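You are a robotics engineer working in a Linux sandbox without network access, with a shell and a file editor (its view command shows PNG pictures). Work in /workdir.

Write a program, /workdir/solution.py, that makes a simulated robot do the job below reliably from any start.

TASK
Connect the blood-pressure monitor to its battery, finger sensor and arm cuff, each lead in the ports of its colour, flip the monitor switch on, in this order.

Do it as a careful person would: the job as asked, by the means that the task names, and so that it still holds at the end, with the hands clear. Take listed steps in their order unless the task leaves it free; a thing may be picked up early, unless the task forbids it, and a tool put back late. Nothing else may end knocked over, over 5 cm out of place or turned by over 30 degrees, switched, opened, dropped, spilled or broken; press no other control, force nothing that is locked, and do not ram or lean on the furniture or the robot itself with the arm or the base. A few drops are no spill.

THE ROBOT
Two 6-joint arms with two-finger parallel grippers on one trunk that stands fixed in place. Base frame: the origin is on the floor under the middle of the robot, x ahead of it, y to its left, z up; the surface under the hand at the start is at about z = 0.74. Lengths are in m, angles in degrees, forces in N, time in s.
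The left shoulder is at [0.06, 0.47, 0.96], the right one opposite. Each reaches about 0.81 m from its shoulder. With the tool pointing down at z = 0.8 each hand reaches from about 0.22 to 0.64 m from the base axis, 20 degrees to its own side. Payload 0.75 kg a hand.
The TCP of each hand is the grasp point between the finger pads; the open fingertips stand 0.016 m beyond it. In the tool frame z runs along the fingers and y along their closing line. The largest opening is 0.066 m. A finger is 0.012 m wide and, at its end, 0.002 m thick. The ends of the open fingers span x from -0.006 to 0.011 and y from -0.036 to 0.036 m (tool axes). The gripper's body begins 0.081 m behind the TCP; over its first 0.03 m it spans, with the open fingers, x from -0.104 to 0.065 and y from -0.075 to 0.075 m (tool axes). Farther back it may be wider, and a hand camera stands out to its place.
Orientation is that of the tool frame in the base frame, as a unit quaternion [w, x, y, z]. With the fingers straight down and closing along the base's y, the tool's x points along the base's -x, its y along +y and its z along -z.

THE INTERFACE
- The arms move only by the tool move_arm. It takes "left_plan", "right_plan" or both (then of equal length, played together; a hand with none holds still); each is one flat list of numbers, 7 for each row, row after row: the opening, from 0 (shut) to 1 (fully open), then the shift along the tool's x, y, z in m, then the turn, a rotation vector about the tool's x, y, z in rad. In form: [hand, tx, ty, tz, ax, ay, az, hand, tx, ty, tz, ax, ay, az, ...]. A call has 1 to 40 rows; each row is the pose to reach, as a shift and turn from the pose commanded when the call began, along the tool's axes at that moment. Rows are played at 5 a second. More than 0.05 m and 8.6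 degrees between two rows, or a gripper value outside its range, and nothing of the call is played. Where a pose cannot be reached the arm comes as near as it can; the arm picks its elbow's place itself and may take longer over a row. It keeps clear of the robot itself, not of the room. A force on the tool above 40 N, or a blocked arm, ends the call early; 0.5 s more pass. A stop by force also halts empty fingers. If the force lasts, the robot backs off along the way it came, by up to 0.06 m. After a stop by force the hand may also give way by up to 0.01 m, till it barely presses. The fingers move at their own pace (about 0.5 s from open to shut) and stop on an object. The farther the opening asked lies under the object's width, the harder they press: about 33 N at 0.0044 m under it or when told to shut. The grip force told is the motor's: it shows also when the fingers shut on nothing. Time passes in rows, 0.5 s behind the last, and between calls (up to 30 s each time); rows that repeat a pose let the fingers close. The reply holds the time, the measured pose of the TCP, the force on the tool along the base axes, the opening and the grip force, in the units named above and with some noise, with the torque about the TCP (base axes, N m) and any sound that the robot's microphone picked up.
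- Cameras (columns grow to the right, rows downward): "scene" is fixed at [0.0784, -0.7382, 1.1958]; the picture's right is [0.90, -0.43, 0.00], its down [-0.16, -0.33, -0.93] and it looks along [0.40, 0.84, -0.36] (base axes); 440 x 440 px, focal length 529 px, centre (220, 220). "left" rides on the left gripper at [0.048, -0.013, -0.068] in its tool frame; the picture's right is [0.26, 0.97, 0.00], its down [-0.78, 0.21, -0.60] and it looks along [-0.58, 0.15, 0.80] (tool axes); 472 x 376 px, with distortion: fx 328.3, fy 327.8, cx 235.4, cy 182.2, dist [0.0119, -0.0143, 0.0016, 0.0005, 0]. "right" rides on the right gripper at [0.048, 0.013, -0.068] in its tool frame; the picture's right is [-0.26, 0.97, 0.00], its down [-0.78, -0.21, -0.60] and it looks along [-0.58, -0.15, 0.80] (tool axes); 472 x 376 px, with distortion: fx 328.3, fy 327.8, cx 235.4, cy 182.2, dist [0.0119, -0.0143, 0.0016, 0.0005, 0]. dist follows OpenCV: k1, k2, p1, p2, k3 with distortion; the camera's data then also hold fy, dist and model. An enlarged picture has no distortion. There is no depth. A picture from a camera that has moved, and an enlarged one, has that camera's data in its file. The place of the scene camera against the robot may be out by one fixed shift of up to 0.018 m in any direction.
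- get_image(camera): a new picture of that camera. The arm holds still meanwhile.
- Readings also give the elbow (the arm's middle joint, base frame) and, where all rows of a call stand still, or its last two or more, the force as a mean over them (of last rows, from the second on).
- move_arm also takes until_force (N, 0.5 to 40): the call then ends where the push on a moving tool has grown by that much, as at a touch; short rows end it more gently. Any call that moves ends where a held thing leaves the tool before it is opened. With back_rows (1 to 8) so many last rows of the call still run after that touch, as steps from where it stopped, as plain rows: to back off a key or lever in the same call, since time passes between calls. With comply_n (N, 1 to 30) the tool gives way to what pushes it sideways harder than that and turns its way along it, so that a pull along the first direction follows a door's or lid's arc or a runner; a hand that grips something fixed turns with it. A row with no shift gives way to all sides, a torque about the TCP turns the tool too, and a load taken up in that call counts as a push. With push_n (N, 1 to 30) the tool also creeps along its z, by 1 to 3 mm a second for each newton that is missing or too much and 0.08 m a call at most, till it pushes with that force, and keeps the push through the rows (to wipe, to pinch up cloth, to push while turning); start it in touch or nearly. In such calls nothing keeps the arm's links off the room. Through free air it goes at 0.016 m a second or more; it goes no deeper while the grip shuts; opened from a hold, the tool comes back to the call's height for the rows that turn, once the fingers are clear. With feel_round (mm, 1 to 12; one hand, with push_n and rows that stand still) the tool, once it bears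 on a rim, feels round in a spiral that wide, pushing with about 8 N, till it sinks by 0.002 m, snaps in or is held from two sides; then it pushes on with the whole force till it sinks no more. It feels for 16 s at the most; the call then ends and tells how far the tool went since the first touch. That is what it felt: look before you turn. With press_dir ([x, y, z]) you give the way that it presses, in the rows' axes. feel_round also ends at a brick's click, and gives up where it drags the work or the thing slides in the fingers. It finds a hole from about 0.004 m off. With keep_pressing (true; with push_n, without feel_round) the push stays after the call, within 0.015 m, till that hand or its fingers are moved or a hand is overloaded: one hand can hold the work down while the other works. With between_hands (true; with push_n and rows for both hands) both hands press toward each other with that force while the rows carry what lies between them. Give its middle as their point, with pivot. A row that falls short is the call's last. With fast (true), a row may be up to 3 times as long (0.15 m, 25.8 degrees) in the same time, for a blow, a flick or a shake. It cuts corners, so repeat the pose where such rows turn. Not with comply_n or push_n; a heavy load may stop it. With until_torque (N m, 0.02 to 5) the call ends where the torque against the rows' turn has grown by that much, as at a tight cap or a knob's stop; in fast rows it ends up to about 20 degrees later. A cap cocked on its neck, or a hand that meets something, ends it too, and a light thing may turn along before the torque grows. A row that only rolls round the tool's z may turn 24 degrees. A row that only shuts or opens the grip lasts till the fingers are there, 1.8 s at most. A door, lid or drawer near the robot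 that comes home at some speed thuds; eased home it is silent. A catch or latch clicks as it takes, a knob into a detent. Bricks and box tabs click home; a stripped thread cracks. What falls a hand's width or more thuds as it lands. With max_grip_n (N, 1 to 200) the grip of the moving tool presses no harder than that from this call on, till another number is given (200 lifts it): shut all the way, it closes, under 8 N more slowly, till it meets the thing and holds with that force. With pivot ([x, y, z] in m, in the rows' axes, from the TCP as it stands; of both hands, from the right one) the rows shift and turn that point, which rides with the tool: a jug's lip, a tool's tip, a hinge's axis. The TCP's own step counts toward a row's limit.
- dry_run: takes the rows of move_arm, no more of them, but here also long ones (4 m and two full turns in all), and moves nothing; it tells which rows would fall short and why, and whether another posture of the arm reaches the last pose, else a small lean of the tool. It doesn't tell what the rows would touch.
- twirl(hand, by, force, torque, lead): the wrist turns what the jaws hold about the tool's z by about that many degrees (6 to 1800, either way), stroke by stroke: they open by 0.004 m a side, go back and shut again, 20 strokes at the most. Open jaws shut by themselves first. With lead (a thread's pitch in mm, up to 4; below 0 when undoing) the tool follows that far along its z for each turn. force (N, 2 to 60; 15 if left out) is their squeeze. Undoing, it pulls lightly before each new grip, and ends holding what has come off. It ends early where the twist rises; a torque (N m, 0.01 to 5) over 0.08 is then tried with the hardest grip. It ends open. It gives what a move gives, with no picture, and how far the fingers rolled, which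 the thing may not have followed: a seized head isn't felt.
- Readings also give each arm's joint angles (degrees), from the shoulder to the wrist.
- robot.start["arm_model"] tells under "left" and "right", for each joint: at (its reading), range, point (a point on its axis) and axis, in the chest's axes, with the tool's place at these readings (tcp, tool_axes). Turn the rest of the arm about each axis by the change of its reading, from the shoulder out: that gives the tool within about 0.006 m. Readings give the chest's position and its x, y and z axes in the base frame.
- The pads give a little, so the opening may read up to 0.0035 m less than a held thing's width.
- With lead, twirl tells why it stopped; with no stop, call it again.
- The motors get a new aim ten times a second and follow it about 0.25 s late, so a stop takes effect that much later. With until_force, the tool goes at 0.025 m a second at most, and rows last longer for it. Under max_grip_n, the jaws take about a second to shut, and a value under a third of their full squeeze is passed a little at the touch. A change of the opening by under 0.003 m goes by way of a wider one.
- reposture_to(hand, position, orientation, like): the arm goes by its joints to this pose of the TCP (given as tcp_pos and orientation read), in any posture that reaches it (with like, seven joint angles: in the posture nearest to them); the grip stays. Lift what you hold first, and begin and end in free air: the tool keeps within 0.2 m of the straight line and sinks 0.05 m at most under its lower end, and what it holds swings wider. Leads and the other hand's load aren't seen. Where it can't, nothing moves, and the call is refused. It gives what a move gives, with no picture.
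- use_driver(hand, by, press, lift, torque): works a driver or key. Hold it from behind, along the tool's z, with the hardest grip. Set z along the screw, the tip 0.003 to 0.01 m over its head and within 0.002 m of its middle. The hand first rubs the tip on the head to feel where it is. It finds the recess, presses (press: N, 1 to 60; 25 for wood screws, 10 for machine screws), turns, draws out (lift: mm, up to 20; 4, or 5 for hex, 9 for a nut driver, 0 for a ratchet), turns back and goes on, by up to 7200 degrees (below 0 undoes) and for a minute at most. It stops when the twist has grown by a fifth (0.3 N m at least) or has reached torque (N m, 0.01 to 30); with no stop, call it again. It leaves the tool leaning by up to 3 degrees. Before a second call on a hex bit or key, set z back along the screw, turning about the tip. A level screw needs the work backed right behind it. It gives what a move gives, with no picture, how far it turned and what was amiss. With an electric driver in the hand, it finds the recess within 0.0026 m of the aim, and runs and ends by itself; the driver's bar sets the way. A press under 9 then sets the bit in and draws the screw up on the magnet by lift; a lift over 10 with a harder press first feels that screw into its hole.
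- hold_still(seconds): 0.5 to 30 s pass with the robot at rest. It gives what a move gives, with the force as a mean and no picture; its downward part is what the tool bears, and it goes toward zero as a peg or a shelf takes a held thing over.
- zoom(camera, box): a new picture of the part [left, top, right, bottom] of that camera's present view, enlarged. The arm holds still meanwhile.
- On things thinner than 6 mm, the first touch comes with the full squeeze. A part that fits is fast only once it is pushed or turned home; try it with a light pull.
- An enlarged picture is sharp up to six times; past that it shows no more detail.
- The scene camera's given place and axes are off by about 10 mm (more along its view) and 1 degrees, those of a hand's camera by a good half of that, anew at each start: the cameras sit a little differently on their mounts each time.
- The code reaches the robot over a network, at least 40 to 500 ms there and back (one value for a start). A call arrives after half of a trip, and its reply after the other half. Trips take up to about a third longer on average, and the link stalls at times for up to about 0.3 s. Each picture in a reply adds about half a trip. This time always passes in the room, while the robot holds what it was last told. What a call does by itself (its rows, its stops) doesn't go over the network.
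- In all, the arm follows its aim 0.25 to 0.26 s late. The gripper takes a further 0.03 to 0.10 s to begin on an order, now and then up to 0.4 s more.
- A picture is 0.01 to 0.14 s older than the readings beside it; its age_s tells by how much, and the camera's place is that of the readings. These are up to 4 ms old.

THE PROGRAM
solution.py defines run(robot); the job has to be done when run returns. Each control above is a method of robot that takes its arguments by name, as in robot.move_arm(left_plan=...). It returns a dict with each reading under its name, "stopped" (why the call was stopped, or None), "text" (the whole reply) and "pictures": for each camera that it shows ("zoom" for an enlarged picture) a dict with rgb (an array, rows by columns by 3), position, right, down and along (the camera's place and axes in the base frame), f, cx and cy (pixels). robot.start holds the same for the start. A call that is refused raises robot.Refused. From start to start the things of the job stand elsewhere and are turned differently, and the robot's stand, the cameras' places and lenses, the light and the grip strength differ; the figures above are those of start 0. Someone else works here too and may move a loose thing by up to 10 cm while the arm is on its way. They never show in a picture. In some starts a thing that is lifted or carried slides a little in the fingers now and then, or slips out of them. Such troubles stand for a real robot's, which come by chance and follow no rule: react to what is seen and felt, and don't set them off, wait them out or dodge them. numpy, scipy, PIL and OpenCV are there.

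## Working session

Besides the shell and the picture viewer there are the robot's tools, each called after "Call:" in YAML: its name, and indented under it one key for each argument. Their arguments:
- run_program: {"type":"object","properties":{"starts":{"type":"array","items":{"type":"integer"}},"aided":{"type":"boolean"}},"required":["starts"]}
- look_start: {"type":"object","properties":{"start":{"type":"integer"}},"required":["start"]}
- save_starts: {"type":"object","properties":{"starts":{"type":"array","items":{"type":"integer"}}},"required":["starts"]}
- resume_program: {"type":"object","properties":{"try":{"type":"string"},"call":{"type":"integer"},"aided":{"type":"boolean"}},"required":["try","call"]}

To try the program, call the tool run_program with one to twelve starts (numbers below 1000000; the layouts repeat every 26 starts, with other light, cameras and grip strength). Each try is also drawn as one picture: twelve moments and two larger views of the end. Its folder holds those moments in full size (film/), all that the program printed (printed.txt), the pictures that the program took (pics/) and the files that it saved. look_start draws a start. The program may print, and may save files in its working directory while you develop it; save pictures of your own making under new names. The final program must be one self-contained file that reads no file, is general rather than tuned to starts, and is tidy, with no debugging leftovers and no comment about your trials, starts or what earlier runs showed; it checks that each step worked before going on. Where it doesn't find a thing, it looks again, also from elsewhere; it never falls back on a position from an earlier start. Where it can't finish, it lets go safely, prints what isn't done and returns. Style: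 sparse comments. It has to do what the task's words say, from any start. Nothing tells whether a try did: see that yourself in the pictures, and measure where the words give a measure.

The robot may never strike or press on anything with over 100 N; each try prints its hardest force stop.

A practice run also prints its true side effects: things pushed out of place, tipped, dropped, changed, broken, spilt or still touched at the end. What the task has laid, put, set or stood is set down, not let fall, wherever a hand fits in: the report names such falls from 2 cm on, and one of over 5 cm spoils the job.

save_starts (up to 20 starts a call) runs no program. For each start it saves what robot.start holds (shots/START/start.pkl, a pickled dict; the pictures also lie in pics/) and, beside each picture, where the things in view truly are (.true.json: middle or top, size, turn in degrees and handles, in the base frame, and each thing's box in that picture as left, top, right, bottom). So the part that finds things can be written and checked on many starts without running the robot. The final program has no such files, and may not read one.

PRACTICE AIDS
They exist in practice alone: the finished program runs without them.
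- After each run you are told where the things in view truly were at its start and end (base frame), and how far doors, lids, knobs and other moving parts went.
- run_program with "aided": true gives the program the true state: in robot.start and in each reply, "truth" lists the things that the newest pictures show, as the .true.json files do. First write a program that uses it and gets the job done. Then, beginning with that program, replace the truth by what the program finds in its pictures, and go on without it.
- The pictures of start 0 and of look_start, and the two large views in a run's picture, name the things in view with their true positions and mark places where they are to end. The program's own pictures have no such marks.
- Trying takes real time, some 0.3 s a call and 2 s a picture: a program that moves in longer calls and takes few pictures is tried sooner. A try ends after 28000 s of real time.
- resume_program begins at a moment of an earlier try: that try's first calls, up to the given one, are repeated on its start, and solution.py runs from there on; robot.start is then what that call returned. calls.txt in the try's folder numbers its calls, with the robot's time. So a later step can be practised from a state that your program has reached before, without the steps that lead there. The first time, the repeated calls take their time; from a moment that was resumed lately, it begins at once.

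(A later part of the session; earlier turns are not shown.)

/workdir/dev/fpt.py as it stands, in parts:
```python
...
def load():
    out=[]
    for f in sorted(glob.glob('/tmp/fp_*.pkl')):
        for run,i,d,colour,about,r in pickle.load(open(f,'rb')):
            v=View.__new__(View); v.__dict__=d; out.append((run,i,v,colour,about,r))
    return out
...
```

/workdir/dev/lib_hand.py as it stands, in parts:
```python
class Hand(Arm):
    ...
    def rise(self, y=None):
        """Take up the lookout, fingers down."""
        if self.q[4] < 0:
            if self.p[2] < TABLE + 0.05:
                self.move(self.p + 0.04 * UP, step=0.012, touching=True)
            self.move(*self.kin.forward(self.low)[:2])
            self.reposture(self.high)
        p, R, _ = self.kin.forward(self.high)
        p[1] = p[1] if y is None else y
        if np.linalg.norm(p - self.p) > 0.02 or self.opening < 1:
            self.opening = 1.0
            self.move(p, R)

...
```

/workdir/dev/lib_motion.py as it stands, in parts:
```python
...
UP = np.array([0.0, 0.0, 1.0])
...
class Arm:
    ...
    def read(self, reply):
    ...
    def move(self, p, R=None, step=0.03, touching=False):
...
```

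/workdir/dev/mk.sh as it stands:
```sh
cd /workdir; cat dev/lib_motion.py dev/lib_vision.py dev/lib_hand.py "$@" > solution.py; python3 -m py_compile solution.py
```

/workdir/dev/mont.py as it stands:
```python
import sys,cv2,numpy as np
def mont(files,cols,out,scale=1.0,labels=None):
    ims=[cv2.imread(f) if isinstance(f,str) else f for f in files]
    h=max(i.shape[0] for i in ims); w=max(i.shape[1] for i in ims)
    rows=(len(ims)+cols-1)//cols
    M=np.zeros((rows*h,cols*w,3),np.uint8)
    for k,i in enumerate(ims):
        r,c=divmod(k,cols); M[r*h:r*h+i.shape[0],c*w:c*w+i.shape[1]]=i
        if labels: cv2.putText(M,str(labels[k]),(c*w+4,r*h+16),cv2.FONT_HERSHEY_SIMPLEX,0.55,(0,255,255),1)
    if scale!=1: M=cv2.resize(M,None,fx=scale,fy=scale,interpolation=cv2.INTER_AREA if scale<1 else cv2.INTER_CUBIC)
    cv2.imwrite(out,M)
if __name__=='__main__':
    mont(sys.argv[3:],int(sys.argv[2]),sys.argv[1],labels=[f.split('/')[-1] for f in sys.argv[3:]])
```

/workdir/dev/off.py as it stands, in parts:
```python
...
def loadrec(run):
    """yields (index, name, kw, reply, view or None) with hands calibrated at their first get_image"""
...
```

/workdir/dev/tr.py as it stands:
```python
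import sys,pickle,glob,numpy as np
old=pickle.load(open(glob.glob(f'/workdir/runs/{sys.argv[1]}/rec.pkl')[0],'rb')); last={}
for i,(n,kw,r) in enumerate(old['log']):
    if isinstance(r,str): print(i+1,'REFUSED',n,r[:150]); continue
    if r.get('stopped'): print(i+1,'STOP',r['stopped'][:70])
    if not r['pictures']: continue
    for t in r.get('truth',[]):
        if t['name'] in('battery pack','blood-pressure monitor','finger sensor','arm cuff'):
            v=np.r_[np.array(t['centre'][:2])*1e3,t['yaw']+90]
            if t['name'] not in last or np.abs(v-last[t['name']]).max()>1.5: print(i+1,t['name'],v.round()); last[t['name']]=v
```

```bash
cd /workdir/dev; grep -h mismatch ../runs/032_*/notes.txt -A1 | tr -d '\n' | cut -c1-600; echo; awk '/== blue/{f=1} f' ../runs/032_start13/notes.txt | grep -v "held\|plug" | head -50; python3 tr.py 032_start22; python3 ins.py "032_*"
```

```text
  9 mismatch [[531.3  -6.1 785. ] [528.9  -1.7 785. ]]--  9 mismatch [[509.9 -23.9 785. ] [541.6  16.7 785. ]]--  9 mismatch [[532.9   0.9 785. ] [503.  -14.2 785. ]]--  9 mismatch [[551.3   5.6 785. ] [548.3 -14.7 785. ]]

171 == blue
174 loose blue -0.2 ([425, -175, 747], 22) ([449, -229, 747], 21)
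174 cover 0.0
179 port [519.2 -21.4 781.6] [56.9 -6.4 -0.7] 1.0
182 port [519.3 -22.8 782.7] [56.9 -6.4 -0.3] 1.0
184 track [ 5.9 -1.7  1. ] 1.0 [0. 0. 0.]
186 track [-1.   2.6 -0.9] 1.0 [0. 0. 0.]
188 track [0.2 1.5 0.3] 1.0 [0. 0. 0.]
190 track [-0.7  1.4 -0.5] 1.0 [ 0.7  6.  -1. ]
204 lying [ 5.1 -0.  12.2] 44.6 0
211 track [-0.7 -5.8 -1.9] 0.0 [ 0.7  6.  -1. ]
213 track [-0.5 -4.3 -2.1] 0.0 [ 0.7  6.  -1. ]
213 aim -35.5 [-0.1 -0.7 -5.4]
215 track [-0.2 -2.  -0.8] 0.0 [ 0.7  6.  -1. ]
215 aim -19.7 [ 0.   0.3 -0.6]
215   feed -19.7 [ 0.   0.3 -0.6] 0.0 [ -9.  -13.1   5.1]
216   feed -16.5 [0.  0.  0.2] 0.0 [-10.5 -14.6   6. ]
217   feed -14.7 [ 0.   0.4 -1.2] 1.0 [-10.1 -14.8   6.1]
218   feed -11.0 [0.  0.  0.3] 0.1 [-10.8 -15.9   4.6]
220 track [-0.1 -0.9 -1. ] 0.0 [ 0.7  6.  -1. ]
220   feed -9.0 [0.  0.4 0.7] 0.3 [-11.4 -15.    5.3]
221   feed -6.9 [-0.1 -0.9  0.7] 0.0 [ -8.9 -12.2   5.8]
222   feed -5.9 [-0.1 -0.6 -0.5] 0.3 [-10.5 -15.7   5.8]
223   feed -4.6 [ 0.   0.2 -0.2] 0.2 [-11.4 -15.3   5.3]
225 track [-0.   0.  -0.7] 0.0 [ 0.7  6.  -1. ]
225   feed -3.9 [ 0.   0.1 -0.1] 0.3 [ -9.4 -14.5   5.1]
226   feed -3.1 [-0.  -0.1 -1.3] 0.2 [ -9.8 -15.3   5.1]
227   feed -2.0 [ 0.1  1.1 -0.2] 0.0 [-10.6 -15.8   5.9]
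229 track [ 0.1  0.6 -0.2] 0.0 [ 0.7  6.  -1. ]
229   feed -1.1 [0.1 0.6 0.6] 0.0 [ -8.5 -12.9   5.3]
230   feed -0.3 [-0.  -0.1  0.3] 0.0 [ -8.2 -11.4   6.3]
231   feed 0.2 [-0.  -0.   0.2] 0.3 [-10.9 -16.2   5.6]
232   feed 0.6 [ 0.   0.4 -0.1] 0.6 [-11.6 -13.8   6.1]
233   feed 1.3 [-0.  -0.3 -0.4] 0.7 [-6.2 -6.6  5.7]
234   feed 1.7 [-0.  -0.3 -0.5] 1.0 [-12.7 -15.3   4.9]
235   feed 2.5 [ 0.   0.1 -0.5] 0.8 [-13.  -16.6   5.3]
236   feed 2.8 [ 0.   0.2 -0.5] 1.2 [-13.4 -16.    5.3]
237   feed 3.0 [ 0.   0.1 -0.6] 1.6 [-14.  -17.2   5.5]
238   feed 3.3 [-0.  -0.1 -0.5] 1.9 [-14.4 -17.9   4.9]
239   feed 4.8 [-0.  -0.2 -0.8] 0.9 [-13.5 -19.2   5.1]
240   push 2 6.5 [-0. -0. -1.] [-12.2 -11.8   5.6] 
241   push 5 7.6 [-0.  -0.2 -1.1] [-17.3 -16.2   7.4] 
242   push 6 8.8 [-0.  -0.1 -1.1] [-21.6 -19.5   7.6] 
243   push 7 10.9 [-0.  -0.3 -1. ] [-22.  -18.2   7.1] 
244   push 7 13.2 [-0.  -0.2 -1.1] [-22.6 -19.2   8.3] heard: snap
247 == blue
251 loose blue -0.23 ([458, -230, 747], -44)
251 cover 0.0
256 port [ 520.7 -125.8  785.6] [ 56.  -11.9   0.4] 1.0
259 port [ 517.5 -124.6  785.1] [ 56.1 -11.8   0.3] 1.0
3 finger sensor [ 528. -108.   -1.]
3 battery pack [574. 264.   3.]
3 arm cuff [ 597. -281.    0.]
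3 blood-pressure monitor [600.  70.   0.]
279 finger sensor [ 523. -114.    9.]
351 finger sensor [ 526. -114.   10.]
start13   60 l black  batter depth  -3.3 side -1.6 up -0.6 dyaw   0 tilt   1 cz -1 | read  -1.6 [ 0.   0.  -0.6] 0 ok   F 12 0.0 44.4
start13  119 l black  blood- depth   0.0 side -1.0 up  0.4 dyaw   0 tilt   1 cz  0 | read  -0.8 [ 0.  -0.1 -0.2] 0 ok   F 10 0.0 44.6
start13  229 r blue   blood- depth  -0.0 side  0.5 up  1.5 dyaw   1 tilt   1 cz  1 | read  -1.1 [0.1 0.6 0.6] 0.0  ok   F 7 0.0 43.4
start13  304 r blue   finger depth  -0.4 side  0.6 up  0.0 dyaw  -1 tilt   0 cz  0 | read  -1.3 [ 0.1  0.7 -0. ] 0 ok   F 14 0.0 43.7
start13  370 l orange blood- depth  -1.0 side -1.4 up  0.0 dyaw   1 tilt   0 cz  0 | read  -1.5 [-0.  -0.6 -0. ] 0 ok   F 15 0.0 44.1
start13  452 r orange arm cu depth  -0.1 side  0.1 up  0.0 dyaw   1 tilt   0 cz  0 | read  -1.6 [-0.1 -0.3 -0.2] 0 ok   F 9 0.0 43.1
start19   74 l black  blood- depth  -0.4 side  0.2 up -0.6 dyaw   0 tilt   1 cz -1 | read  -0.3 [-0.   0.6 -0.4] 0 ok   F 12 0.0 43.7
start19  143 l black  batter depth  -1.3 side  1.3 up  1.4 dyaw   1 tilt   1 cz  1 | read  -1.5 [-0.1  0.5  0.3] 0 ok   F 14 0.0 43.2
start19  246 r blue   blood- depth   1.3 side -0.5 up  1.0 dyaw   1 tilt   0 cz  1 | read  -1.0 [-0.1  0.3  0.7] 0 ok   F 11 0.0 43.6
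start19  321 r blue   finger depth   0.9 side  0.1 up -1.0 dyaw   0 tilt   0 cz -1 | read  -1.4 [-0.1  0.6 -1.2] 0 ok   F 15 0.0 44.2
start19  394 l orange blood- depth   1.0 side  0.4 up  0.0 dyaw   0 tilt   0 cz  0 | read  -1.0 [-0.   0.   0.5] 0 ok   F 11 0.0 45.4
start19  465 r orange arm cu depth   1.1 side -0.0 up  0.6 dyaw   1 tilt   1 cz  0 | read  -0.7 [0.  0.6 0.5] 0.0  ok   F 11 0.0 43.6
start21  114 l black  blood- depth  -1.2 side -0.6 up  0.4 dyaw  -1 tilt   1 cz  0 | read  -0.5 [ 0.  -0.3  0.1] 0 ok   F 9 0.0 45.1
start21  173 l black  batter depth  -3.0 side  0.0 up  0.4 dyaw   0 tilt   1 cz  0 | read  -1.2 [-0.  -0.1  0.4] 0 ok   F 11 0.0 44.5
start21  250 r blue   finger depth  -1.0 side -0.2 up  1.0 dyaw   0 tilt   0 cz  1 | read  -1.2 [-0.1 -0.7 -0.3] 0 ok   F 14 0.0 43.1
start21  326 r blue   blood- depth  -1.0 side  0.7 up -1.0 dyaw   0 tilt   0 cz -1 | read  -1.0 [-0.   0.7 -1. ] 0 ok   F 6 0.0 43.8
start21  386 l orange blood- depth  -0.1 side  0.2 up  0.0 dyaw   0 tilt   0 cz  0 | read  -0.5 [-0.  -0.3  0.4] 0 ok   F 15 0.0 44.4
start21  465 r orange arm cu depth  -0.0 side  0.3 up  1.0 dyaw   1 tilt   0 cz  1 | read  -0.6 [0.  0.1 0.6] 0.0  ok   F 10 0.0 44.5
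start22   65 l black  blood- depth  -0.0 side -0.4 up  0.4 dyaw  -1 tilt   1 cz  0 | read  -1.2 [ 0.  -0.2  0.1] 0 MISS F 6 0.0 43.7
start22   97 l black  blood- depth   0.0 side  1.0 up -1.0 dyaw   0 tilt   0 cz -1 | read  -1.0 [ 0.   0.6 -1.3] 1 ok   F 10 0.0 43.6
start22  156 l black  batter depth  -2.1 side  0.3 up  0.4 dyaw  -1 tilt   1 cz  0 | read  -0.5 [-0.   0.2  0.6] 0 ok   F 8 0.0 43.6
start22  253 r blue   blood- depth   0.0 side -0.0 up -0.5 dyaw   0 tilt  -1 cz  0 | read  -0.7 [-0.   0.4 -0.2] 0 ok   F 14 0.0 43.6
start22  322 r blue   finger depth  -0.2 side -0.3 up  0.0 dyaw   1 tilt   0 cz  0 | read  -1.4 [-0.   0.  -0.4] 0 ok   F 13 0.0 44.0
start22  394 l orange blood- depth  -0.0 side  1.6 up -2.0 dyaw   1 tilt   0 cz -2 | read  -1.4 [-0.   1.1 -1.4] 0 ok   F 13 0.0 43.9
start22  470 r orange arm cu depth   1.0 side -1.6 up  0.0 dyaw  -1 tilt   0 cz  0 | read  -0.7 [ 0.  -0.6  0.5] 0 ok   F 5 0.0 43.6
```

View /workdir/runs/032_start22/film.png

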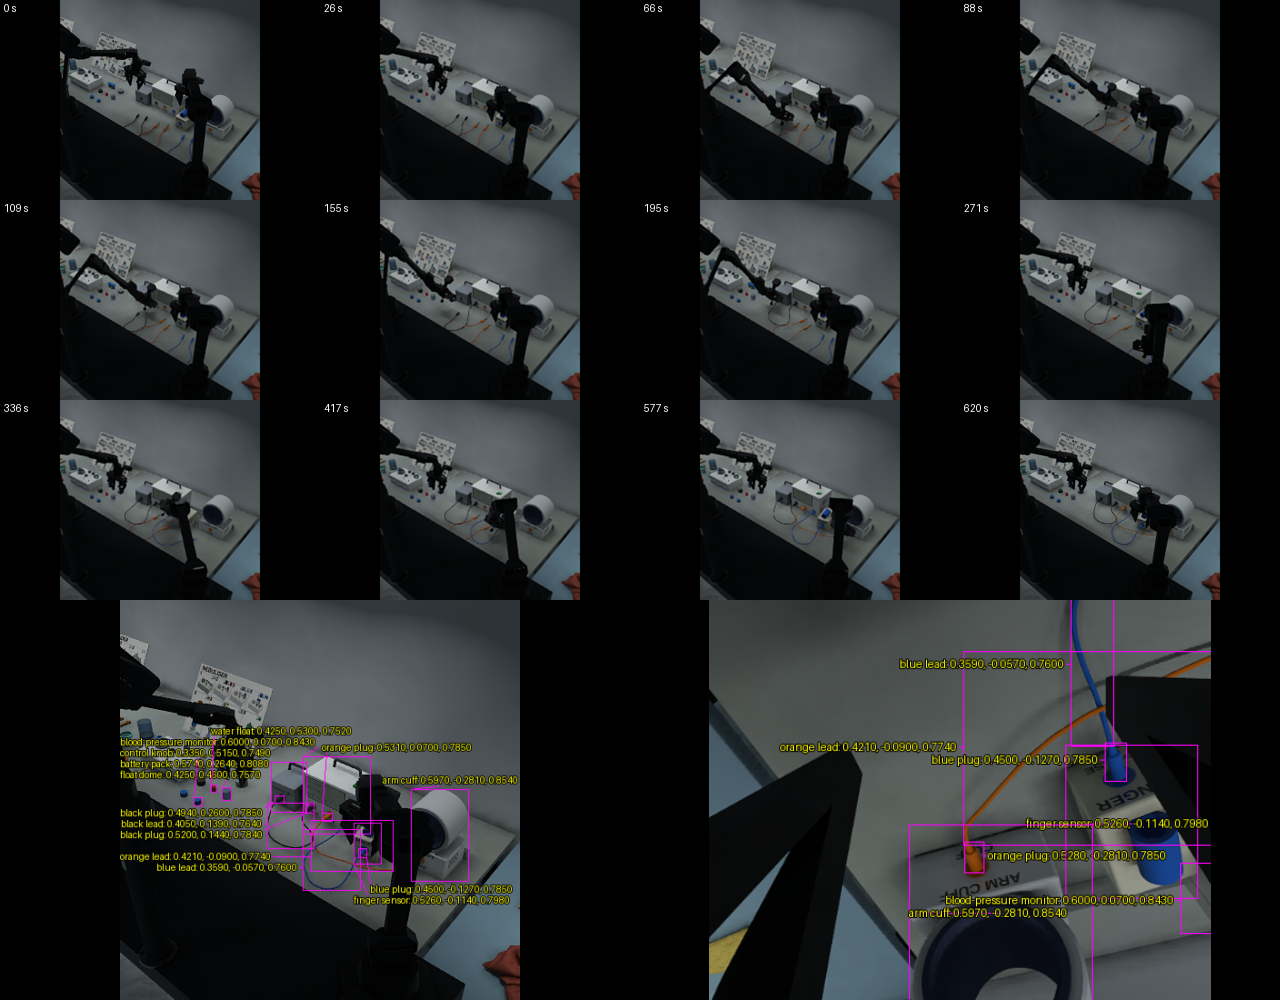

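```bash
cd /workdir/dev; awk '$1>=205 && $1<=285' ../runs/032_start22/notes.txt | grep -v "held" | cut -c1-110; python3 - <<'EOF'
from off import *
for i,n,kw,r,v in loadrec('032_start22'):
    if 205<=i<=280 and r.get('pictures'):
        print(i,[(t['name'][:6],np.round(np.array(t['centre'])*1e3).astype(int).tolist(),t.get('turn') or t.get('yaw'),t.get('size')) for t in r['truth'] if 'sensor' in t['name']])
EOF
ls ../runs/032_start22/film; python3 - <<'EOF'
import json,glob
import numpy as np
for s in range(26):
    th={}
    for c in ['scene','left','right']:
        try:
            for t in json.load(open(f'/workdir/shots/{s}/pics/000_{c}.true.json'))['things']: th[t['name']]=t
        except FileNotFoundError: pass
    try: print(s,[(np.array(th[k]['centre'][:2])*1e3).round().astype(int).tolist() for k in ('battery pack','blood-pressure monitor','finger sensor','arm cuff')])
    except KeyError as e: print(s,e)
print(th['finger sensor'])
EOF
```

```text
206 loose 1 [440.   69.1] ([454, 72, 747], -2)
206 == blue
209 loose blue -0.2 ([418, -172, 747], 18) ([438, -230, 747], 17)
209 cover 0.0
214 port [541.4  15.9 790.3] [57.2  3.7  1.6] 1.0
217 port [542.8  16.2 790.8] [57.2  3.6  1.7] 1.0
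219 plugs ([413, -151, 734], 20) ([435, -210, 734], 20)
220 plug [  2.1  19.1 102.1] [-38.8   2.5  42.1] 70 [  5.6   9.2 -10.1]
223 plug [15.  -5.7 33.8] [-39.1  -0.   41.9] 74 [-5.5 -7.2  8.2]
227 plug [ 4.8 -1.3 11.5] [-41.   -1.3  40. ] 71 [-7.2 -8.5  8.5]
227 lying [ 4.8 -0.  11.5] 44.3 0
234 track [-3.2 -0.4 -2.1] 0.58 [0. 0. 0.]
236 track [-0.6 -0.7  0.1] 0.51 [0. 0. 0.]
236 aim -33.7 [ 0.1 -0.2 -3.4]
238 track [ 0.1 -1.2  0.2] 0.3 [0. 0. 0.]
238 aim -20.5 [-0.2  2.4  0.1]
238   feed -20.5 [-0.2  2.4  0.1] 0.0 [-12.2 -15.7   5.2]
239   feed -17.6 [-0.1  1.5  0.6] 0.0 [ -8.1 -11.7   6.8]
240   feed -13.9 [ 0.1 -1.1 -1.4] 0.0 [-11.  -15.5   6.3]
241   feed -11.1 [-0.   0.6  0.1] 0.0 [-11.6 -15.5   6.2]
243 track [ 0.  -0.6 -0.3] 0.26 [ 0.2 -3.9  0.7]
243   feed -8.5 [-0.   0.5  0.2] 0.0 [-12.  -16.5   6.3]
244   feed -7.4 [ 0.  -0.3  0.4] 0.6 [ -7.4 -12.    6.5]
245   feed -6.5 [ 0.  -0.2 -0. ] 1.1 [-11.4 -16.    4.8]
247 track [ 0.  -0.1 -0.1] 0.23 [ 0.2 -3.8  0.2]
247   feed -4.5 [ 0.  -1.1  1.1] 0.2 [-6.1 -8.8  4.5]
248   feed -4.1 [ 0.  -0.1 -0.4] 0.6 [-11.3 -16.3   5.6]
249   feed -3.3 [-0.   0.6  0.1] 0.5 [-11.2 -16.9   6.5]
250   feed -2.5 [-0.   0.   0.4] 0.5 [-10.1 -14.2   5.5]
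251   feed -1.7 [-0.   0.7 -0.2] 0.4 [-11.9 -16.3   6.6]
253 track [ 0.  -0.5  0.1] 0.23 [ 0.2 -3.6 -0.1]
253   feed -0.7 [-0.   0.4 -0.2] 0.2 [ -9.4 -13.2   4.6]
254   feed 0.5 [ 0.  -0.1 -0.1] 0.0 [-11.9 -17.4   5.7]
255   feed 1.0 [ 0.  -0.1  0.3] 0.2 [ -9.  -12.5   5.4]
256   feed 2.0 [-0.   0.2 -0.2] 0.0 [-12.2 -17.6   6. ]
257   feed 2.2 [-0.   0.3 -0.2] 0.6 [-12.7 -16.7   6.7]
258   feed 2.3 [-0.   0.1 -0.2] 1.2 [ -9.4 -11.1   6.1]
259   feed 2.8 [-0.   0.1 -0.2] 1.4 [-12.9 -18.    6.9]
260   feed 3.5 [-0.   0.3 -0.2] 1.3 [ -9.9 -11.2   6.1]
261   feed 3.6 [-0.   0.4 -0.3] 1.7 [-14.8 -16.1   7.2]
262   feed 3.8 [-0.   0.4 -0.3] 2.2 [-13.9 -16.    6.4]
263   push 2 4.3 [ 0.   0.1 -0.3] [-8.6 -8.1  6.5] 
264   push 4 4.6 [-0.   0.2 -0.3] [-13.4 -13.5   6. ] 
265   push 7 6.0 [ 0.   0.  -0.2] [-15.2 -13.3   6.7] 
266   push 5 7.5 [ 0.   0.1 -0.4] [-16.1 -16.9   6.3] 
267   push 5 8.2 [ 0.   0.1 -0.3] [-18.5 -17.6   7.9] 
268   push 7 9.1 [-0.   0.1 -0.2] [-19.1 -16.3   7. ] 
269   push 9 9.6 [-0.   0.2 -0.3] [-21.7 -16.1   8.1] 
270   push 11 9.9 [ 0.   0.1 -0.3] [-17.8  -7.8   7. ] 
271   push 13 11.5 [-0.   0.4 -0.3] [-12.5   1.2   4.2] 
272   push 14 13.3 [-0.   0.5 -0.3] [-22.3 -13.2   5.7] heard: snap
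275 == blue
279 loose blue -0.23 ([436, -228, 747], -40)
279 cover 0.0
284 port [ 462.6 -103.4  784.8] [55.7 13.3  0.4] 1.0
206 [('finger', [528, -108, 798], -91.0, [0.08, 0.13, 0.117])]
209 [('finger', [528, -108, 798], -91.0, [0.08, 0.13, 0.117])]
213 [('finger', [528, -108, 798], -91.0, [0.08, 0.13, 0.117])]
214 [('finger', [528, -108, 798], -91.0, [0.08, 0.13, 0.117])]
216 [('finger', [528, -108, 798], -91.0, [0.08, 0.13, 0.117])]
217 [('finger', [528, -108, 798], -91.0, [0.08, 0.13, 0.117])]
219 [('finger', [528, -108, 798], -91.0, [0.08, 0.13, 0.117])]
220 [('finger', [528, -108, 798], -91.0, [0.08, 0.13, 0.117])]
223 [('finger', [528, -108, 798], -91.0, [0.08, 0.13, 0.117])]
227 [('finger', [528, -108, 798], -91.0, [0.08, 0.13, 0.117])]
230 [('finger', [528, -108, 798], -91.0, [0.08, 0.13, 0.117])]
234 [('finger', [528, -108, 798], -91.0, [0.08, 0.13, 0.117])]
236 [('finger', [528, -108, 798], -91.0, [0.08, 0.13, 0.117])]
238 [('finger', [528, -108, 798], -91.0, [0.08, 0.13, 0.117])]
243 [('finger', [528, -108, 798], -91.0, [0.08, 0.13, 0.117])]
247 [('finger', [528, -108, 798], -91.0, [0.08, 0.13, 0.117])]
253 [('finger', [528, -108, 798], -91.0, [0.08, 0.13, 0.117])]
279 [('finger', [523, -114, 798], -81.0, [0.08, 0.13, 0.117])]
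00_0s.png
01_26s.png
02_66s.png
03_88s.png
04_109s.png
05_155s.png
06_195s.png
07_271s.png
08_336s.png
09_417s.png
10_577s.png
11_620s.png
0 [[571, 289], [600, 70], [555, -122], [593, -279]]
1 [[585, 264], [600, 70], [579, -116], [584, -283]]
2 'battery pack'
3 [[600, 280], [585, 63], [600, -125], [587, -279]]
4 [[572, 292], [577, 68], [594, -114], [590, -278]]
5 [[577, 277], [600, 70], [554, -131], [584, -280]]
6 'battery pack'
7 [[600, 280], [600, 70], [600, -125], [579, -277]]
8 'battery pack'
9 'battery pack'
10 [[572, 261], [590, 63], [577, -119], [576, -279]]
11 [[563, 284], [593, 78], [567, -112], [586, -271]]
12 [[585, 277], [600, 70], [573, -119], [577, -287]]
13 [[583, 293], [600, 70], [597, -114], [580, -272]]
14 'battery pack'
15 [[600, 280], [600, 70], [585, -124], [586, -297]]
16 [[573, 271], [600, 70], [567, -116], [586, -270]]
17 'battery pack'
18 [[565, 291], [600, 70], [585, -128], [581, -284]]
19 [[581, 296], [578, 76], [572, -114], [566, -282]]
20 'battery pack'
21 [[600, 280], [588, 72], [570, -116], [583, -289]]
22 [[574, 264], [600, 70], [528, -108], [597, -281]]
23 'battery pack'
24 [[584, 294], [600, 70], [599, -131], [600, -280]]
25 'battery pack'
{'name': 'finger sensor', 'centre': [0.6, -0.125, 0.798], 'size': [0.08, 0.13, 0.117], 'yaw': -90.0, 'tilt': 0, 'foot_top_z': [0.74, 0.857], 'box': [248, 172, 310, 270]}
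```

```bash
cd /workdir/dev; awk '$1>=44 && $1<=112' ../runs/032_start22/notes.txt | cut -c1-110
```

```text
 44 held [  3.5   0.3 -11.4] 44.0 52 0.0 12.7
 46 held [  3.6   0.2 -11.4] 43.7 44 0.0 12.7
 46 track [ 1.1  0.1 -0.5] 0.42 [0. 0. 0.]
 48 held [  3.6   0.2 -11.3] 43.8 42 0.0 12.7
 48 track [-0.2 -0.9 -0.8] 0.38 [0. 0. 0.]
 48 aim -34.0 [-0.1  1.1 -0.2]
 50 held [  3.5   0.2 -11.3] 43.7 42 0.0 12.7
 50 track [ 0.  -0.4 -0.5] 0.37 [0. 0. 0.]
 50 aim -20.1 [-0.1  0.7  0.4]
 50   feed -20.1 [-0.1  0.7  0.4] 0.0 [-9.7 10.5  5. ]
 51   feed -17.6 [ 0.   0.2 -0.7] 0.5 [-8.6  9.4  5.9]
 52   feed -14.7 [ 0.  -0.6  0.7] 0.5 [-9.6  9.8  4.7]
 53   feed -12.2 [-0.  -0.   0.2] 0.9 [-9.6  9.5  4.9]
 55 held [  3.5   0.2 -11.3] 43.8 41 0.0 12.6
 55 track [ 0.  -0.8 -0.1] 0.27 [ 0.2 -2.4 -2.4]
 55   feed -9.5 [-0.1  1.5 -0.6] 0.4 [-10.4   9.4   4.6]
 56   feed -6.8 [-0.   0.4 -0.3] 0.0 [-10.5   8.6   4.7]
 57   feed -6.1 [ 0.1 -0.8 -1. ] 0.7 [-9.3 10.8  3.9]
 58   feed -4.8 [ 0.  0. -1.] 0.5 [-9.1  8.   4.2]
 60 held [  3.4   0.1 -11.3] 43.7 46 0.0 12.6
 60 track [ 0.  -0.  -0.4] 0.23 [ 0.2 -2.7 -1.9]
 60   feed -3.6 [ 0.  -0.3  0.2] 0.1 [-9.1  9.9  4.4]
 61   feed -3.2 [ 0.  -0.4  0.5] 0.5 [-8.9  8.9  6.5]
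 62   feed -3.0 [-0.  -0.4  0.6] 1.0 [-7.7  8.3  4.8]
 63   feed -2.0 [-0.   1.  -0.2] 0.7 [-9.6  8.3  5.8]
 65 held [  3.5   0.2 -11.3] 43.7 43 0.0 12.6
 65 track [ 0.  -0.2 -0.1] 0.23 [ 0.2 -2.5 -1.9]
 65   feed -1.2 [ 0.  -0.2  0.1] 0.6 [-9.8 10.9  5.8]
 66   feed -0.8 [ 0.  -0.2  0.1] 0.9 [-8.5  8.3  4.3]
 67   feed -0.3 [ 0.  -0.1 -0.1] 1.1 [-10.9   9.    6.3]
 68   feed 0.6 [ 0.  -0.2 -0.1] 0.8 [-13.2  11.7   6.9]
 69   feed 0.9 [ 0.  -0.3 -0.1] 1.2 [-11.9   9.7   7.1]
 70   feed 1.3 [ 0.  -0.2  0. ] 1.4 [-13.9  10.8   6.9]
 71   feed 1.5 [ 0.  -0.2 -0.1] 1.8 [-16.3  12.8   7. ]
 72   feed 1.7 [ 0.  -0.1 -0.1] 2.1 [-15.3  11.7   7.2]
 73   push 2 2.3 [ 0.  -0.3 -0.2] [-14.3  12.3   8.7] 
 74   push 4 2.5 [ 0.  -0.2 -0.1] [-11.9   7.5   6.7] 
 75   push 6 3.4 [ 0.  -0.3 -0.2] [-17.7  10.    7.8] 
 75 MISS black
 78 held [  3.6   0.1 -11.4] 43.6 45 0.0 12.6
 78 track [0.2 2.2 1.5] 0.44 [ 0.2 -2.5 -1.9]
 80 held [  3.7   0.2 -11.4] 43.5 42 0.0 12.6
 80 track [-1.  -0.8 -0.5] 0.4 [ 0.2 -2.5 -1.9]
 80 aim -34.1 [ 0.  -0.  -1.1]
 82 held [  3.6   0.2 -11.3] 43.6 40 0.0 12.6
 82 track [ 0.  -0.5 -0.4] 0.33 [ 0.2 -2.5 -1.9]
 82 aim -19.4 [-0.   0.6  0.3]
 82   feed -19.4 [-0.   0.6  0.3] 0.0 [-9.7  9.6  4.6]
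 83   feed -16.5 [ 0.  -0.9  0.2] 0.1 [-7.6  6.8  4.9]
 84   feed -13.5 [ 0.1 -1.5 -1.1] 0.1 [-9.3 10.3  4.4]
 85   feed -11.6 [ 0.  -0.2 -0.7] 0.9 [-8.7  7.5  4.7]
 87 held [  3.8   0.2 -11.4] 43.6 38 0.0 12.6
 87 track [ 0.  -0.5 -0.3] 0.26 [ 0.2 -2.3 -1.7]
 87   feed -9.5 [ 0.  -0.7  0.4] 1.1 [-10.7  10.3   4.8]
 88   feed -8.0 [-0.   0.   0.3] 1.4 [-10.    9.7   4.2]
 89   feed -5.2 [ 0.   0.2 -0.5] 0.0 [-10.8  10.3   5.2]
 91 held [  3.6   0.2 -11.3] 43.5 46 0.0 12.6
 91 track [ 0.  -0.4 -0.3] 0.23 [ 0.2 -2.3 -1.7]
 91   feed -3.3 [-0.  -0.6  1.6] 0.0 [-3.3  0.8  4.9]
 92   feed -3.2 [-0.  -0.4  1.1] 0.7 [-5.9  4.3  5.5]
 93   feed -2.9 [-0.   0.6 -0.8] 1.1 [-8.8  8.5  5. ]
 94   feed -2.3 [-0.   1.1 -0.6] 1.2 [-9.7 10.1  3.5]
 95   feed -1.5 [-0.   0.2 -0.1] 1.0 [-10.   10.6   4.1]
 97 held [  3.9   0.3 -11.4] 43.6 40 0.0 12.6
 97 track [-0.  -0.   0.2] 0.23 [ 0.2 -2.4 -1.9]
 97   feed -1.0 [ 0.   0.6 -1.3] 1.3 [-10.9  10.5   5.1]
 98   feed -0.0 [ 0.  -0.1 -0.2] 0.9 [-10.4  10.7   5.1]
 99   feed 0.8 [ 0.  -0.3 -0.1] 0.8 [-11.6  11.5   5.8]
100   feed 2.0 [ 0.  -0.4 -0.3] 0.2 [-4.4  0.9  3.3]
101   feed 2.1 [ 0.  -0.3 -0.2] 0.9 [-8.3  6.5  4.9]
102   feed 2.2 [ 0.  -0.3 -0.3] 1.4 [-8.   5.2  5.1]
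103   feed 2.3 [ 0.  -0.4 -0.3] 1.9 [-8.8  4.7  4.8]
104   feed 2.5 [ 0.  -0.1 -0.2] 2.2 [-12.5   9.    4.5]
105   push 2 2.8 [ 0.  -0.3 -0.2] [-10.4   6.1   7.6] 
106   push 4 3.5 [ 0.  -0.1 -0.4] [-12.8   8.7   6.7] 
107   push 6 4.7 [ 0.  -0.1 -0.3] [-18.3  12.6   7.5] 
108   push 7 5.2 [ 0.  -0.1 -0.2] [-20.2  14.6   8. ] 
109   push 5 5.3 [ 0.  -0.3 -0.4] [-20.6  15.6   9.4] 
110   push 8 5.5 [ 0.  -0.2 -0.5] [-22.1  13.8   7.9] 
111   push 10 7.8 [ 0.   0.2 -0.5] [-19.5  12.1   6.6] heard: snap
```

```bash
cd /workdir/dev; python3 - <<'EOF'
def sub(s,a,b,n=1):
    assert s.count(a)==n,(s.count(a),a); return s.replace(a,b)
s=open('lib_hand.py').read()
s=sub(s,'''                self.move(self.p + 0.04 * UP, step=0.012, touching=True)
''','''                self.move(self.p + 0.04 * UP, step=0.012, touching=True)
            if self.p[0] > 0.42:
                self.move([0.41, *self.p[1:]], touching=True)
''')
open('lib_hand.py','w').write(s)
EOF
cd /workdir; sh dev/mk.sh dev/main.py dev/rec.py
```

```text
(no output)
```

Call:
run_program:
  starts: [24,25,27,29,31,33]
  aided: true

```text
start 24: the program ran to its end; ended at 545 s after 433 calls; force stops 0; side effects: none; picture: runs/033_start24/film.png
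truly, at the start (base frame, m): orange lead middle [0.337, -0.043, 0.743]; orange plug middle [0.475, -0.01, 0.747], turned -88.0 degrees; orange plug middle [0.477, -0.069, 0.747], turned -88.0 degrees; black lead middle [0.326, 0.189, 0.743]; black plug middle [0.451, 0.23, 0.747], turned -85.0 degrees; black plug middle [0.457, 0.17, 0.747], turned -85.0 degrees; blue lead middle [0.287, -0.171, 0.743]; blue plug middle [0.411, -0.12, 0.746], turned -80.0 degrees; blue plug middle [0.421, -0.179, 0.746], turned -80.0 degrees; monitor switch middle [0.57, -0.014, 0.915], turned to -10.0 degrees (shut -10.0, open 10.0); blood-pressure monitor middle [0.6, 0.07, 0.843], turned -90.0 degrees; finger sensor middle [0.599, -0.131, 0.798], turned -88.0 degrees; arm cuff middle [0.6, -0.28, 0.854], turned -90.0 degrees; battery pack middle [0.584, 0.294, 0.808], turned -80.0 degrees
truly, at the end (base frame, m): orange lead middle [0.326, -0.026, 0.743]; orange plug middle [0.447, 0.083, 0.747], turned -64.0 degrees; orange plug middle [0.477, -0.069, 0.748], turned -88.0 degrees; black lead middle [0.385, 0.205, 0.76]; black plug middle [0.506, 0.281, 0.785], turned -79.0 degrees; black plug middle [0.521, 0.145, 0.785], turned -89.0 degrees; blue lead middle [0.392, -0.075, 0.762]; blue plug middle [0.523, -0.005, 0.785], turned -90.0 degrees; blue plug middle [0.522, -0.134, 0.785], turned -88.0 degrees; monitor switch middle [0.57, -0.014, 0.915], turned to -10.0 degrees (shut -10.0, open 10.0); float dome middle [0.425, 0.46, 0.757], turned 90.0 degrees; battery pack middle [0.584, 0.294, 0.808], turned -80.0 degrees; arm cuff middle [0.6, -0.28, 0.854], turned -90.0 degrees; control knob middle [0.335, 0.515, 0.749], turned 90.0 degrees; finger sensor middle [0.599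, -0.131, 0.798], turned -88.0 degrees; blood-pressure monitor middle [0.6, 0.07, 0.843], turned -90.0 degrees
truly, parts that move: monitor switch turns from -10 (shut) to 10 (open) degrees: -10 at the start, -10 to -10 on the way, -10 at the end
Not done: orange lead to the arm cuff, monitor switch (the orange lead would not go in)

start 25: the program ran to its end; ended at 603 s after 502 calls; force stops 0; side effects: none; picture: runs/033_start25/film.png
truly, at the start (base frame, m): orange lead middle [0.305, 0.063, 0.743]; orange plug middle [0.447, 0.044, 0.747], turned -109.0 degrees; orange plug middle [0.426, -0.012, 0.747], turned -110.0 degrees; black lead middle [0.347, 0.163, 0.744]; black plug middle [0.476, 0.194, 0.747], turned -88.0 degrees; black plug middle [0.478, 0.134, 0.747], turned -91.0 degrees; blue lead middle [0.302, -0.222, 0.743]; blue plug middle [0.432, -0.187, 0.746], turned -88.0 degrees; blue plug middle [0.435, -0.247, 0.746], turned -88.0 degrees; monitor switch middle [0.57, -0.014, 0.915], turned to -10.0 degrees (shut -10.0, open 10.0); blood-pressure monitor middle [0.6, 0.07, 0.843], turned -90.0 degrees; arm cuff middle [0.57, -0.274, 0.854], turned -84.0 degrees; finger sensor middle [0.6, -0.125, 0.798], turned -90.0 degrees
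truly, at the end (base frame, m): orange lead middle [0.407, -0.103, 0.762]; orange plug middle [0.531, 0.07, 0.785], turned -89.0 degrees; orange plug middle [0.502, -0.281, 0.785], turned -84.0 degrees; black lead middle [0.377, 0.186, 0.76]; black plug middle [0.486, 0.276, 0.785], turned -76.0 degrees; black plug middle [0.52, 0.145, 0.785], turned -90.0 degrees; blue lead middle [0.392, -0.069, 0.761]; blue plug middle [0.523, -0.005, 0.785], turned -90.0 degrees; blue plug middle [0.522, -0.125, 0.785], turned -90.0 degrees; monitor switch middle [0.57, -0.015, 0.915], turned to 10.0 degrees (shut -10.0, open 10.0); arm cuff middle [0.57, -0.274, 0.854], turned -84.0 degrees; battery pack middle [0.564, 0.295, 0.808], turned -76.0 degrees; finger sensor middle [0.6, -0.125, 0.798], turned -90.0 degrees; blood-pressure monitor middle [0.6, 0.07, 0.843], turned -90.0 degrees
truly, parts that move: monitor switch turns from -10 (shut) to 10 (open) degrees: -10 at the start, -10 to 10 on the way, 10 at the end
501 taken ALL

start 27: the program ran to its end; ended at 531 s after 475 calls; force stops 0; side effects: none; picture: runs/033_start27/film.png
truly, at the start (base frame, m): orange lead middle [0.331, -0.112, 0.743]; orange plug middle [0.425, -0.005, 0.747], turned -53.0 degrees; orange plug middle [0.461, -0.053, 0.747], turned -53.0 degrees; black lead middle [0.333, 0.148, 0.743]; black plug middle [0.42, 0.248, 0.747], turned -54.0 degrees; black plug middle [0.455, 0.199, 0.747], turned -54.0 degrees; blue lead middle [0.312, -0.318, 0.743]; blue plug middle [0.411, -0.227, 0.746], turned -61.0 degrees; blue plug middle [0.441, -0.279, 0.746], turned -61.0 degrees; monitor switch middle [0.57, -0.014, 0.915], turned to -10.0 degrees (shut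 -10.0, open 10.0); blood-pressure monitor middle [0.6, 0.07, 0.843], turned -90.0 degrees; battery pack middle [0.585, 0.264, 0.808], turned -89.0 degrees; arm cuff middle [0.584, -0.283, 0.854], turned -102.0 degrees; finger sensor middle [0.579, -0.116, 0.798], turned -85.0 degrees; float dome middle [0.425, 0.46, 0.757], turned 90.0 degrees
truly, at the end (base frame, m): orange lead middle [0.407, -0.089, 0.762]; orange plug middle [0.531, 0.07, 0.785], turned -90.0 degrees; orange plug middle [0.516, -0.269, 0.785], turned -102.0 degrees; black lead middle [0.385, 0.203, 0.759]; black plug middle [0.505, 0.262, 0.785], turned -87.0 degrees; black plug middle [0.52, 0.145, 0.784], turned -90.0 degrees; blue lead middle [0.382, -0.067, 0.76]; blue plug middle [0.523, -0.005, 0.785], turned -90.0 degrees; blue plug middle [0.501, -0.123, 0.785], turned -85.0 degrees; monitor switch middle [0.57, -0.015, 0.915], turned to 10.0 degrees (shut -10.0, open 10.0); float dome middle [0.425, 0.46, 0.757], turned 90.0 degrees; arm cuff middle [0.584, -0.283, 0.854], turned -102.0 degrees; battery pack middle [0.585, 0.264, 0.808], turned -89.0 degrees; control knob middle [0.335, 0.515, 0.749], turned 90.0 degrees; finger sensor middle [0.579, -0.116, 0.798], turned -85.0 degrees; blood-pressure monitor middle [0.6, 0.07, 0.843], turned -90.0 degrees
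truly, parts that move: monitor switch turns from -10 (shut) to 10 (open) degrees: -10 at the start, -10 to 10 on the way, 10 at the end
363   SLID 14.5 0.9 4.1
375   SLID 19.0 0.89 0.0
474 taken ALL

start 29: the program ran to its end; ended at 1063 s after 801 calls; force stops 0; side effects: none; picture: runs/033_start29/film.png
truly, at the start (base frame, m): orange lead middle [0.323, -0.069, 0.744]; orange plug middle [0.462, -0.033, 0.747], turned -88.0 degrees; orange plug middle [0.462, -0.093, 0.747], turned -85.0 degrees; black lead middle [0.338, 0.148, 0.743]; black plug middle [0.468, 0.17, 0.747], turned -94.0 degrees; black plug middle [0.464, 0.11, 0.747], turned -94.0 degrees; blue lead middle [0.326, -0.195, 0.744]; blue plug middle [0.449, -0.248, 0.746], turned -126.0 degrees; blue plug middle [0.414, -0.297, 0.746], turned -125.0 degrees; monitor switch middle [0.551, -0.02, 0.915], turned to -10.0 degrees (shut -10.0, open 10.0); blood-pressure monitor middle [0.585, 0.063, 0.843], turned -93.0 degrees; arm cuff middle [0.587, -0.279, 0.854], turned -94.0 degrees; finger sensor middle [0.6, -0.125, 0.798], turned -90.0 degrees; battery pack middle [0.6, 0.28, 0.808], turned -90.0 degrees
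truly, at the end (base frame, m): orange lead middle [0.361, 0.044, 0.749]; orange plug middle [0.517, 0.067, 0.785], turned -93.0 degrees; orange plug middle [0.46, 0.051, 0.748], turned -74.0 degrees; black lead middle [0.387, 0.21, 0.76]; black plug middle [0.521, 0.28, 0.785], turned -89.0 degrees; black plug middle [0.51, 0.142, 0.784], turned -93.0 degrees; blue lead middle [0.399, -0.055, 0.754]; blue plug middle [0.503, -0.007, 0.785], turned -94.0 degrees; blue plug middle [0.523, -0.125, 0.785], turned -90.0 degrees; monitor switch middle [0.551, -0.02, 0.915], turned to -10.0 degrees (shut -10.0, open 10.0); float dome middle [0.425, 0.46, 0.757], turned 90.0 degrees; arm cuff middle [0.587, -0.279, 0.854], turned -94.0 degrees; battery pack middle [0.6, 0.28, 0.808], turned -90.0 degrees; blood-pressure monitor middle [0.586, 0.063, 0.843], turned -93.0 degrees; finger sensor middle [0.6, -0.125, 0.798], turned -90.0 degrees; filter cover middle [0.52, 0.48, 0.752], turned 90.0 degrees
truly, parts that move: monitor switch turns from -10 (shut) to 10 (open) degrees: -10 at the start, -10 to -10 on the way, -10 at the end
Not done: orange lead to the arm cuff, monitor switch (the orange lead would not go in)
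278   SLID 7.0 0.88 2.1
396 DETOUR False
402 FAILED orange pose out of reach
459 FAILED orange plug not clear
493 FAILED orange plug not clear
614 FAILED orange plug not clear in the fingers
618 CROSSED [-0. 10.  0.]
646 CROSSED [2.9 9.6 0. ]
701 DETOUR False
707 FAILED orange pose out of reach
732 DETOUR False
738 FAILED orange pose out of reach
744 CROSSED [4.6 8.9 0. ]
791 DETOUR False
797 FAILED orange pose out of reach

start 31: the program ran to its end; ended at 554 s after 491 calls; force stops 0; side effects: none; picture: runs/033_start31/film.png
truly, at the start (base frame, m): orange lead middle [0.318, 0.064, 0.744]; orange plug middle [0.454, 0.022, 0.747], turned -119.0 degrees; orange plug middle [0.425, -0.031, 0.747], turned -119.0 degrees; black lead middle [0.296, 0.157, 0.744]; black plug middle [0.417, 0.211, 0.747], turned -78.0 degrees; black plug middle [0.429, 0.154, 0.747], turned -81.0 degrees; blue lead middle [0.298, -0.148, 0.743]; blue plug middle [0.431, -0.169, 0.746], turned -112.0 degrees; blue plug middle [0.408, -0.225, 0.746], turned -112.0 degrees; monitor switch middle [0.57, -0.014, 0.915], turned to -10.0 degrees (shut -10.0, open 10.0); blood-pressure monitor middle [0.6, 0.07, 0.843], turned -90.0 degrees; battery pack middle [0.577, 0.277, 0.808], turned -86.0 degrees; finger sensor middle [0.554, -0.131, 0.798], turned -95.0 degrees; arm cuff middle [0.584, -0.28, 0.854], turned -88.0 degrees; float dome middle [0.425, 0.46, 0.757], turned 90.0 degrees
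truly, at the end (base frame, m): orange lead middle [0.417, -0.088, 0.772]; orange plug middle [0.531, 0.07, 0.785], turned -90.0 degrees; orange plug middle [0.515, -0.282, 0.785], turned -89.0 degrees; black lead middle [0.406, 0.147, 0.762]; black plug middle [0.497, 0.271, 0.785], turned -85.0 degrees; black plug middle [0.52, 0.144, 0.785], turned -88.0 degrees; blue lead middle [0.37, -0.052, 0.762]; blue plug middle [0.522, -0.005, 0.785], turned -90.0 degrees; blue plug middle [0.477, -0.124, 0.785], turned -95.0 degrees; monitor switch middle [0.57, -0.016, 0.915], turned to 10.0 degrees (shut -10.0, open 10.0); arm cuff middle [0.584, -0.28, 0.854], turned -88.0 degrees; float dome middle [0.425, 0.46, 0.757], turned 90.0 degrees; finger sensor middle [0.554, -0.131, 0.798], turned -95.0 degrees; battery pack middle [0.577, 0.277, 0.808], turned -86.0 degrees; control knob middle [0.335, 0.515, 0.749], turned 90.0 degrees; blood-pressure monitor middle [0.6, 0.07, 0.843], turned -90.0 degrees
truly, parts that move: monitor switch turns from -10 (shut) to 10 (open) degrees: -10 at the start, -10 to 10 on the way, 10 at the end
230 MISS blue
268   SLID 9.5 0.86 0.0
490 taken ALL

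start 33: the program ran to its end; ended at 594 s after 492 calls; force stops 0; side effects: none; picture: runs/033_start33/film.png
truly, at the start (base frame, m): orange lead middle [0.329, 0.009, 0.743]; orange plug middle [0.467, -0.028, 0.747], turned -117.0 degrees; orange plug middle [0.439, -0.081, 0.747], turned -117.0 degrees; black lead middle [0.332, 0.256, 0.743]; black plug middle [0.46, 0.222, 0.747], turned -118.0 degrees; black plug middle [0.432, 0.169, 0.747], turned -118.0 degrees; blue lead middle [0.285, -0.154, 0.743]; blue plug middle [0.419, -0.157, 0.746], turned -104.0 degrees; blue plug middle [0.405, -0.215, 0.746], turned -104.0 degrees; monitor switch middle [0.57, -0.014, 0.915], turned to -10.0 degrees (shut -10.0, open 10.0); arm cuff middle [0.579, -0.277, 0.854], turned -101.0 degrees; blood-pressure monitor middle [0.6, 0.07, 0.843], turned -90.0 degrees; finger sensor middle [0.6, -0.125, 0.798], turned -90.0 degrees; battery pack middle [0.6, 0.28, 0.808], turned -90.0 degrees; float dome middle [0.425, 0.46, 0.757], turned 90.0 degrees
truly, at the end (base frame, m): orange lead middle [0.403, -0.087, 0.76]; orange plug middle [0.531, 0.07, 0.785], turned -90.0 degrees; orange plug middle [0.511, -0.264, 0.785], turned -101.0 degrees; black lead middle [0.392, 0.216, 0.759]; black plug middle [0.52, 0.28, 0.785], turned -89.0 degrees; black plug middle [0.521, 0.145, 0.784], turned -90.0 degrees; blue lead middle [0.393, -0.069, 0.76]; blue plug middle [0.523, -0.005, 0.785], turned -90.0 degrees; blue plug middle [0.523, -0.125, 0.785], turned -90.0 degrees; monitor switch middle [0.57, -0.016, 0.915], turned to 10.0 degrees (shut -10.0, open 10.0); arm cuff middle [0.579, -0.277, 0.854], turned -101.0 degrees; battery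 pack middle [0.6, 0.28, 0.808], turned -90.0 degrees; finger sensor middle [0.6, -0.125, 0.798], turned -90.0 degrees; blood-pressure monitor middle [0.6, 0.07, 0.843], turned -90.0 degrees
truly, parts that move: monitor switch turns from -10 (shut) to 10 (open) degrees: -10 at the start, -10 to 10 on the way, 10 at the end
491 taken ALL
```

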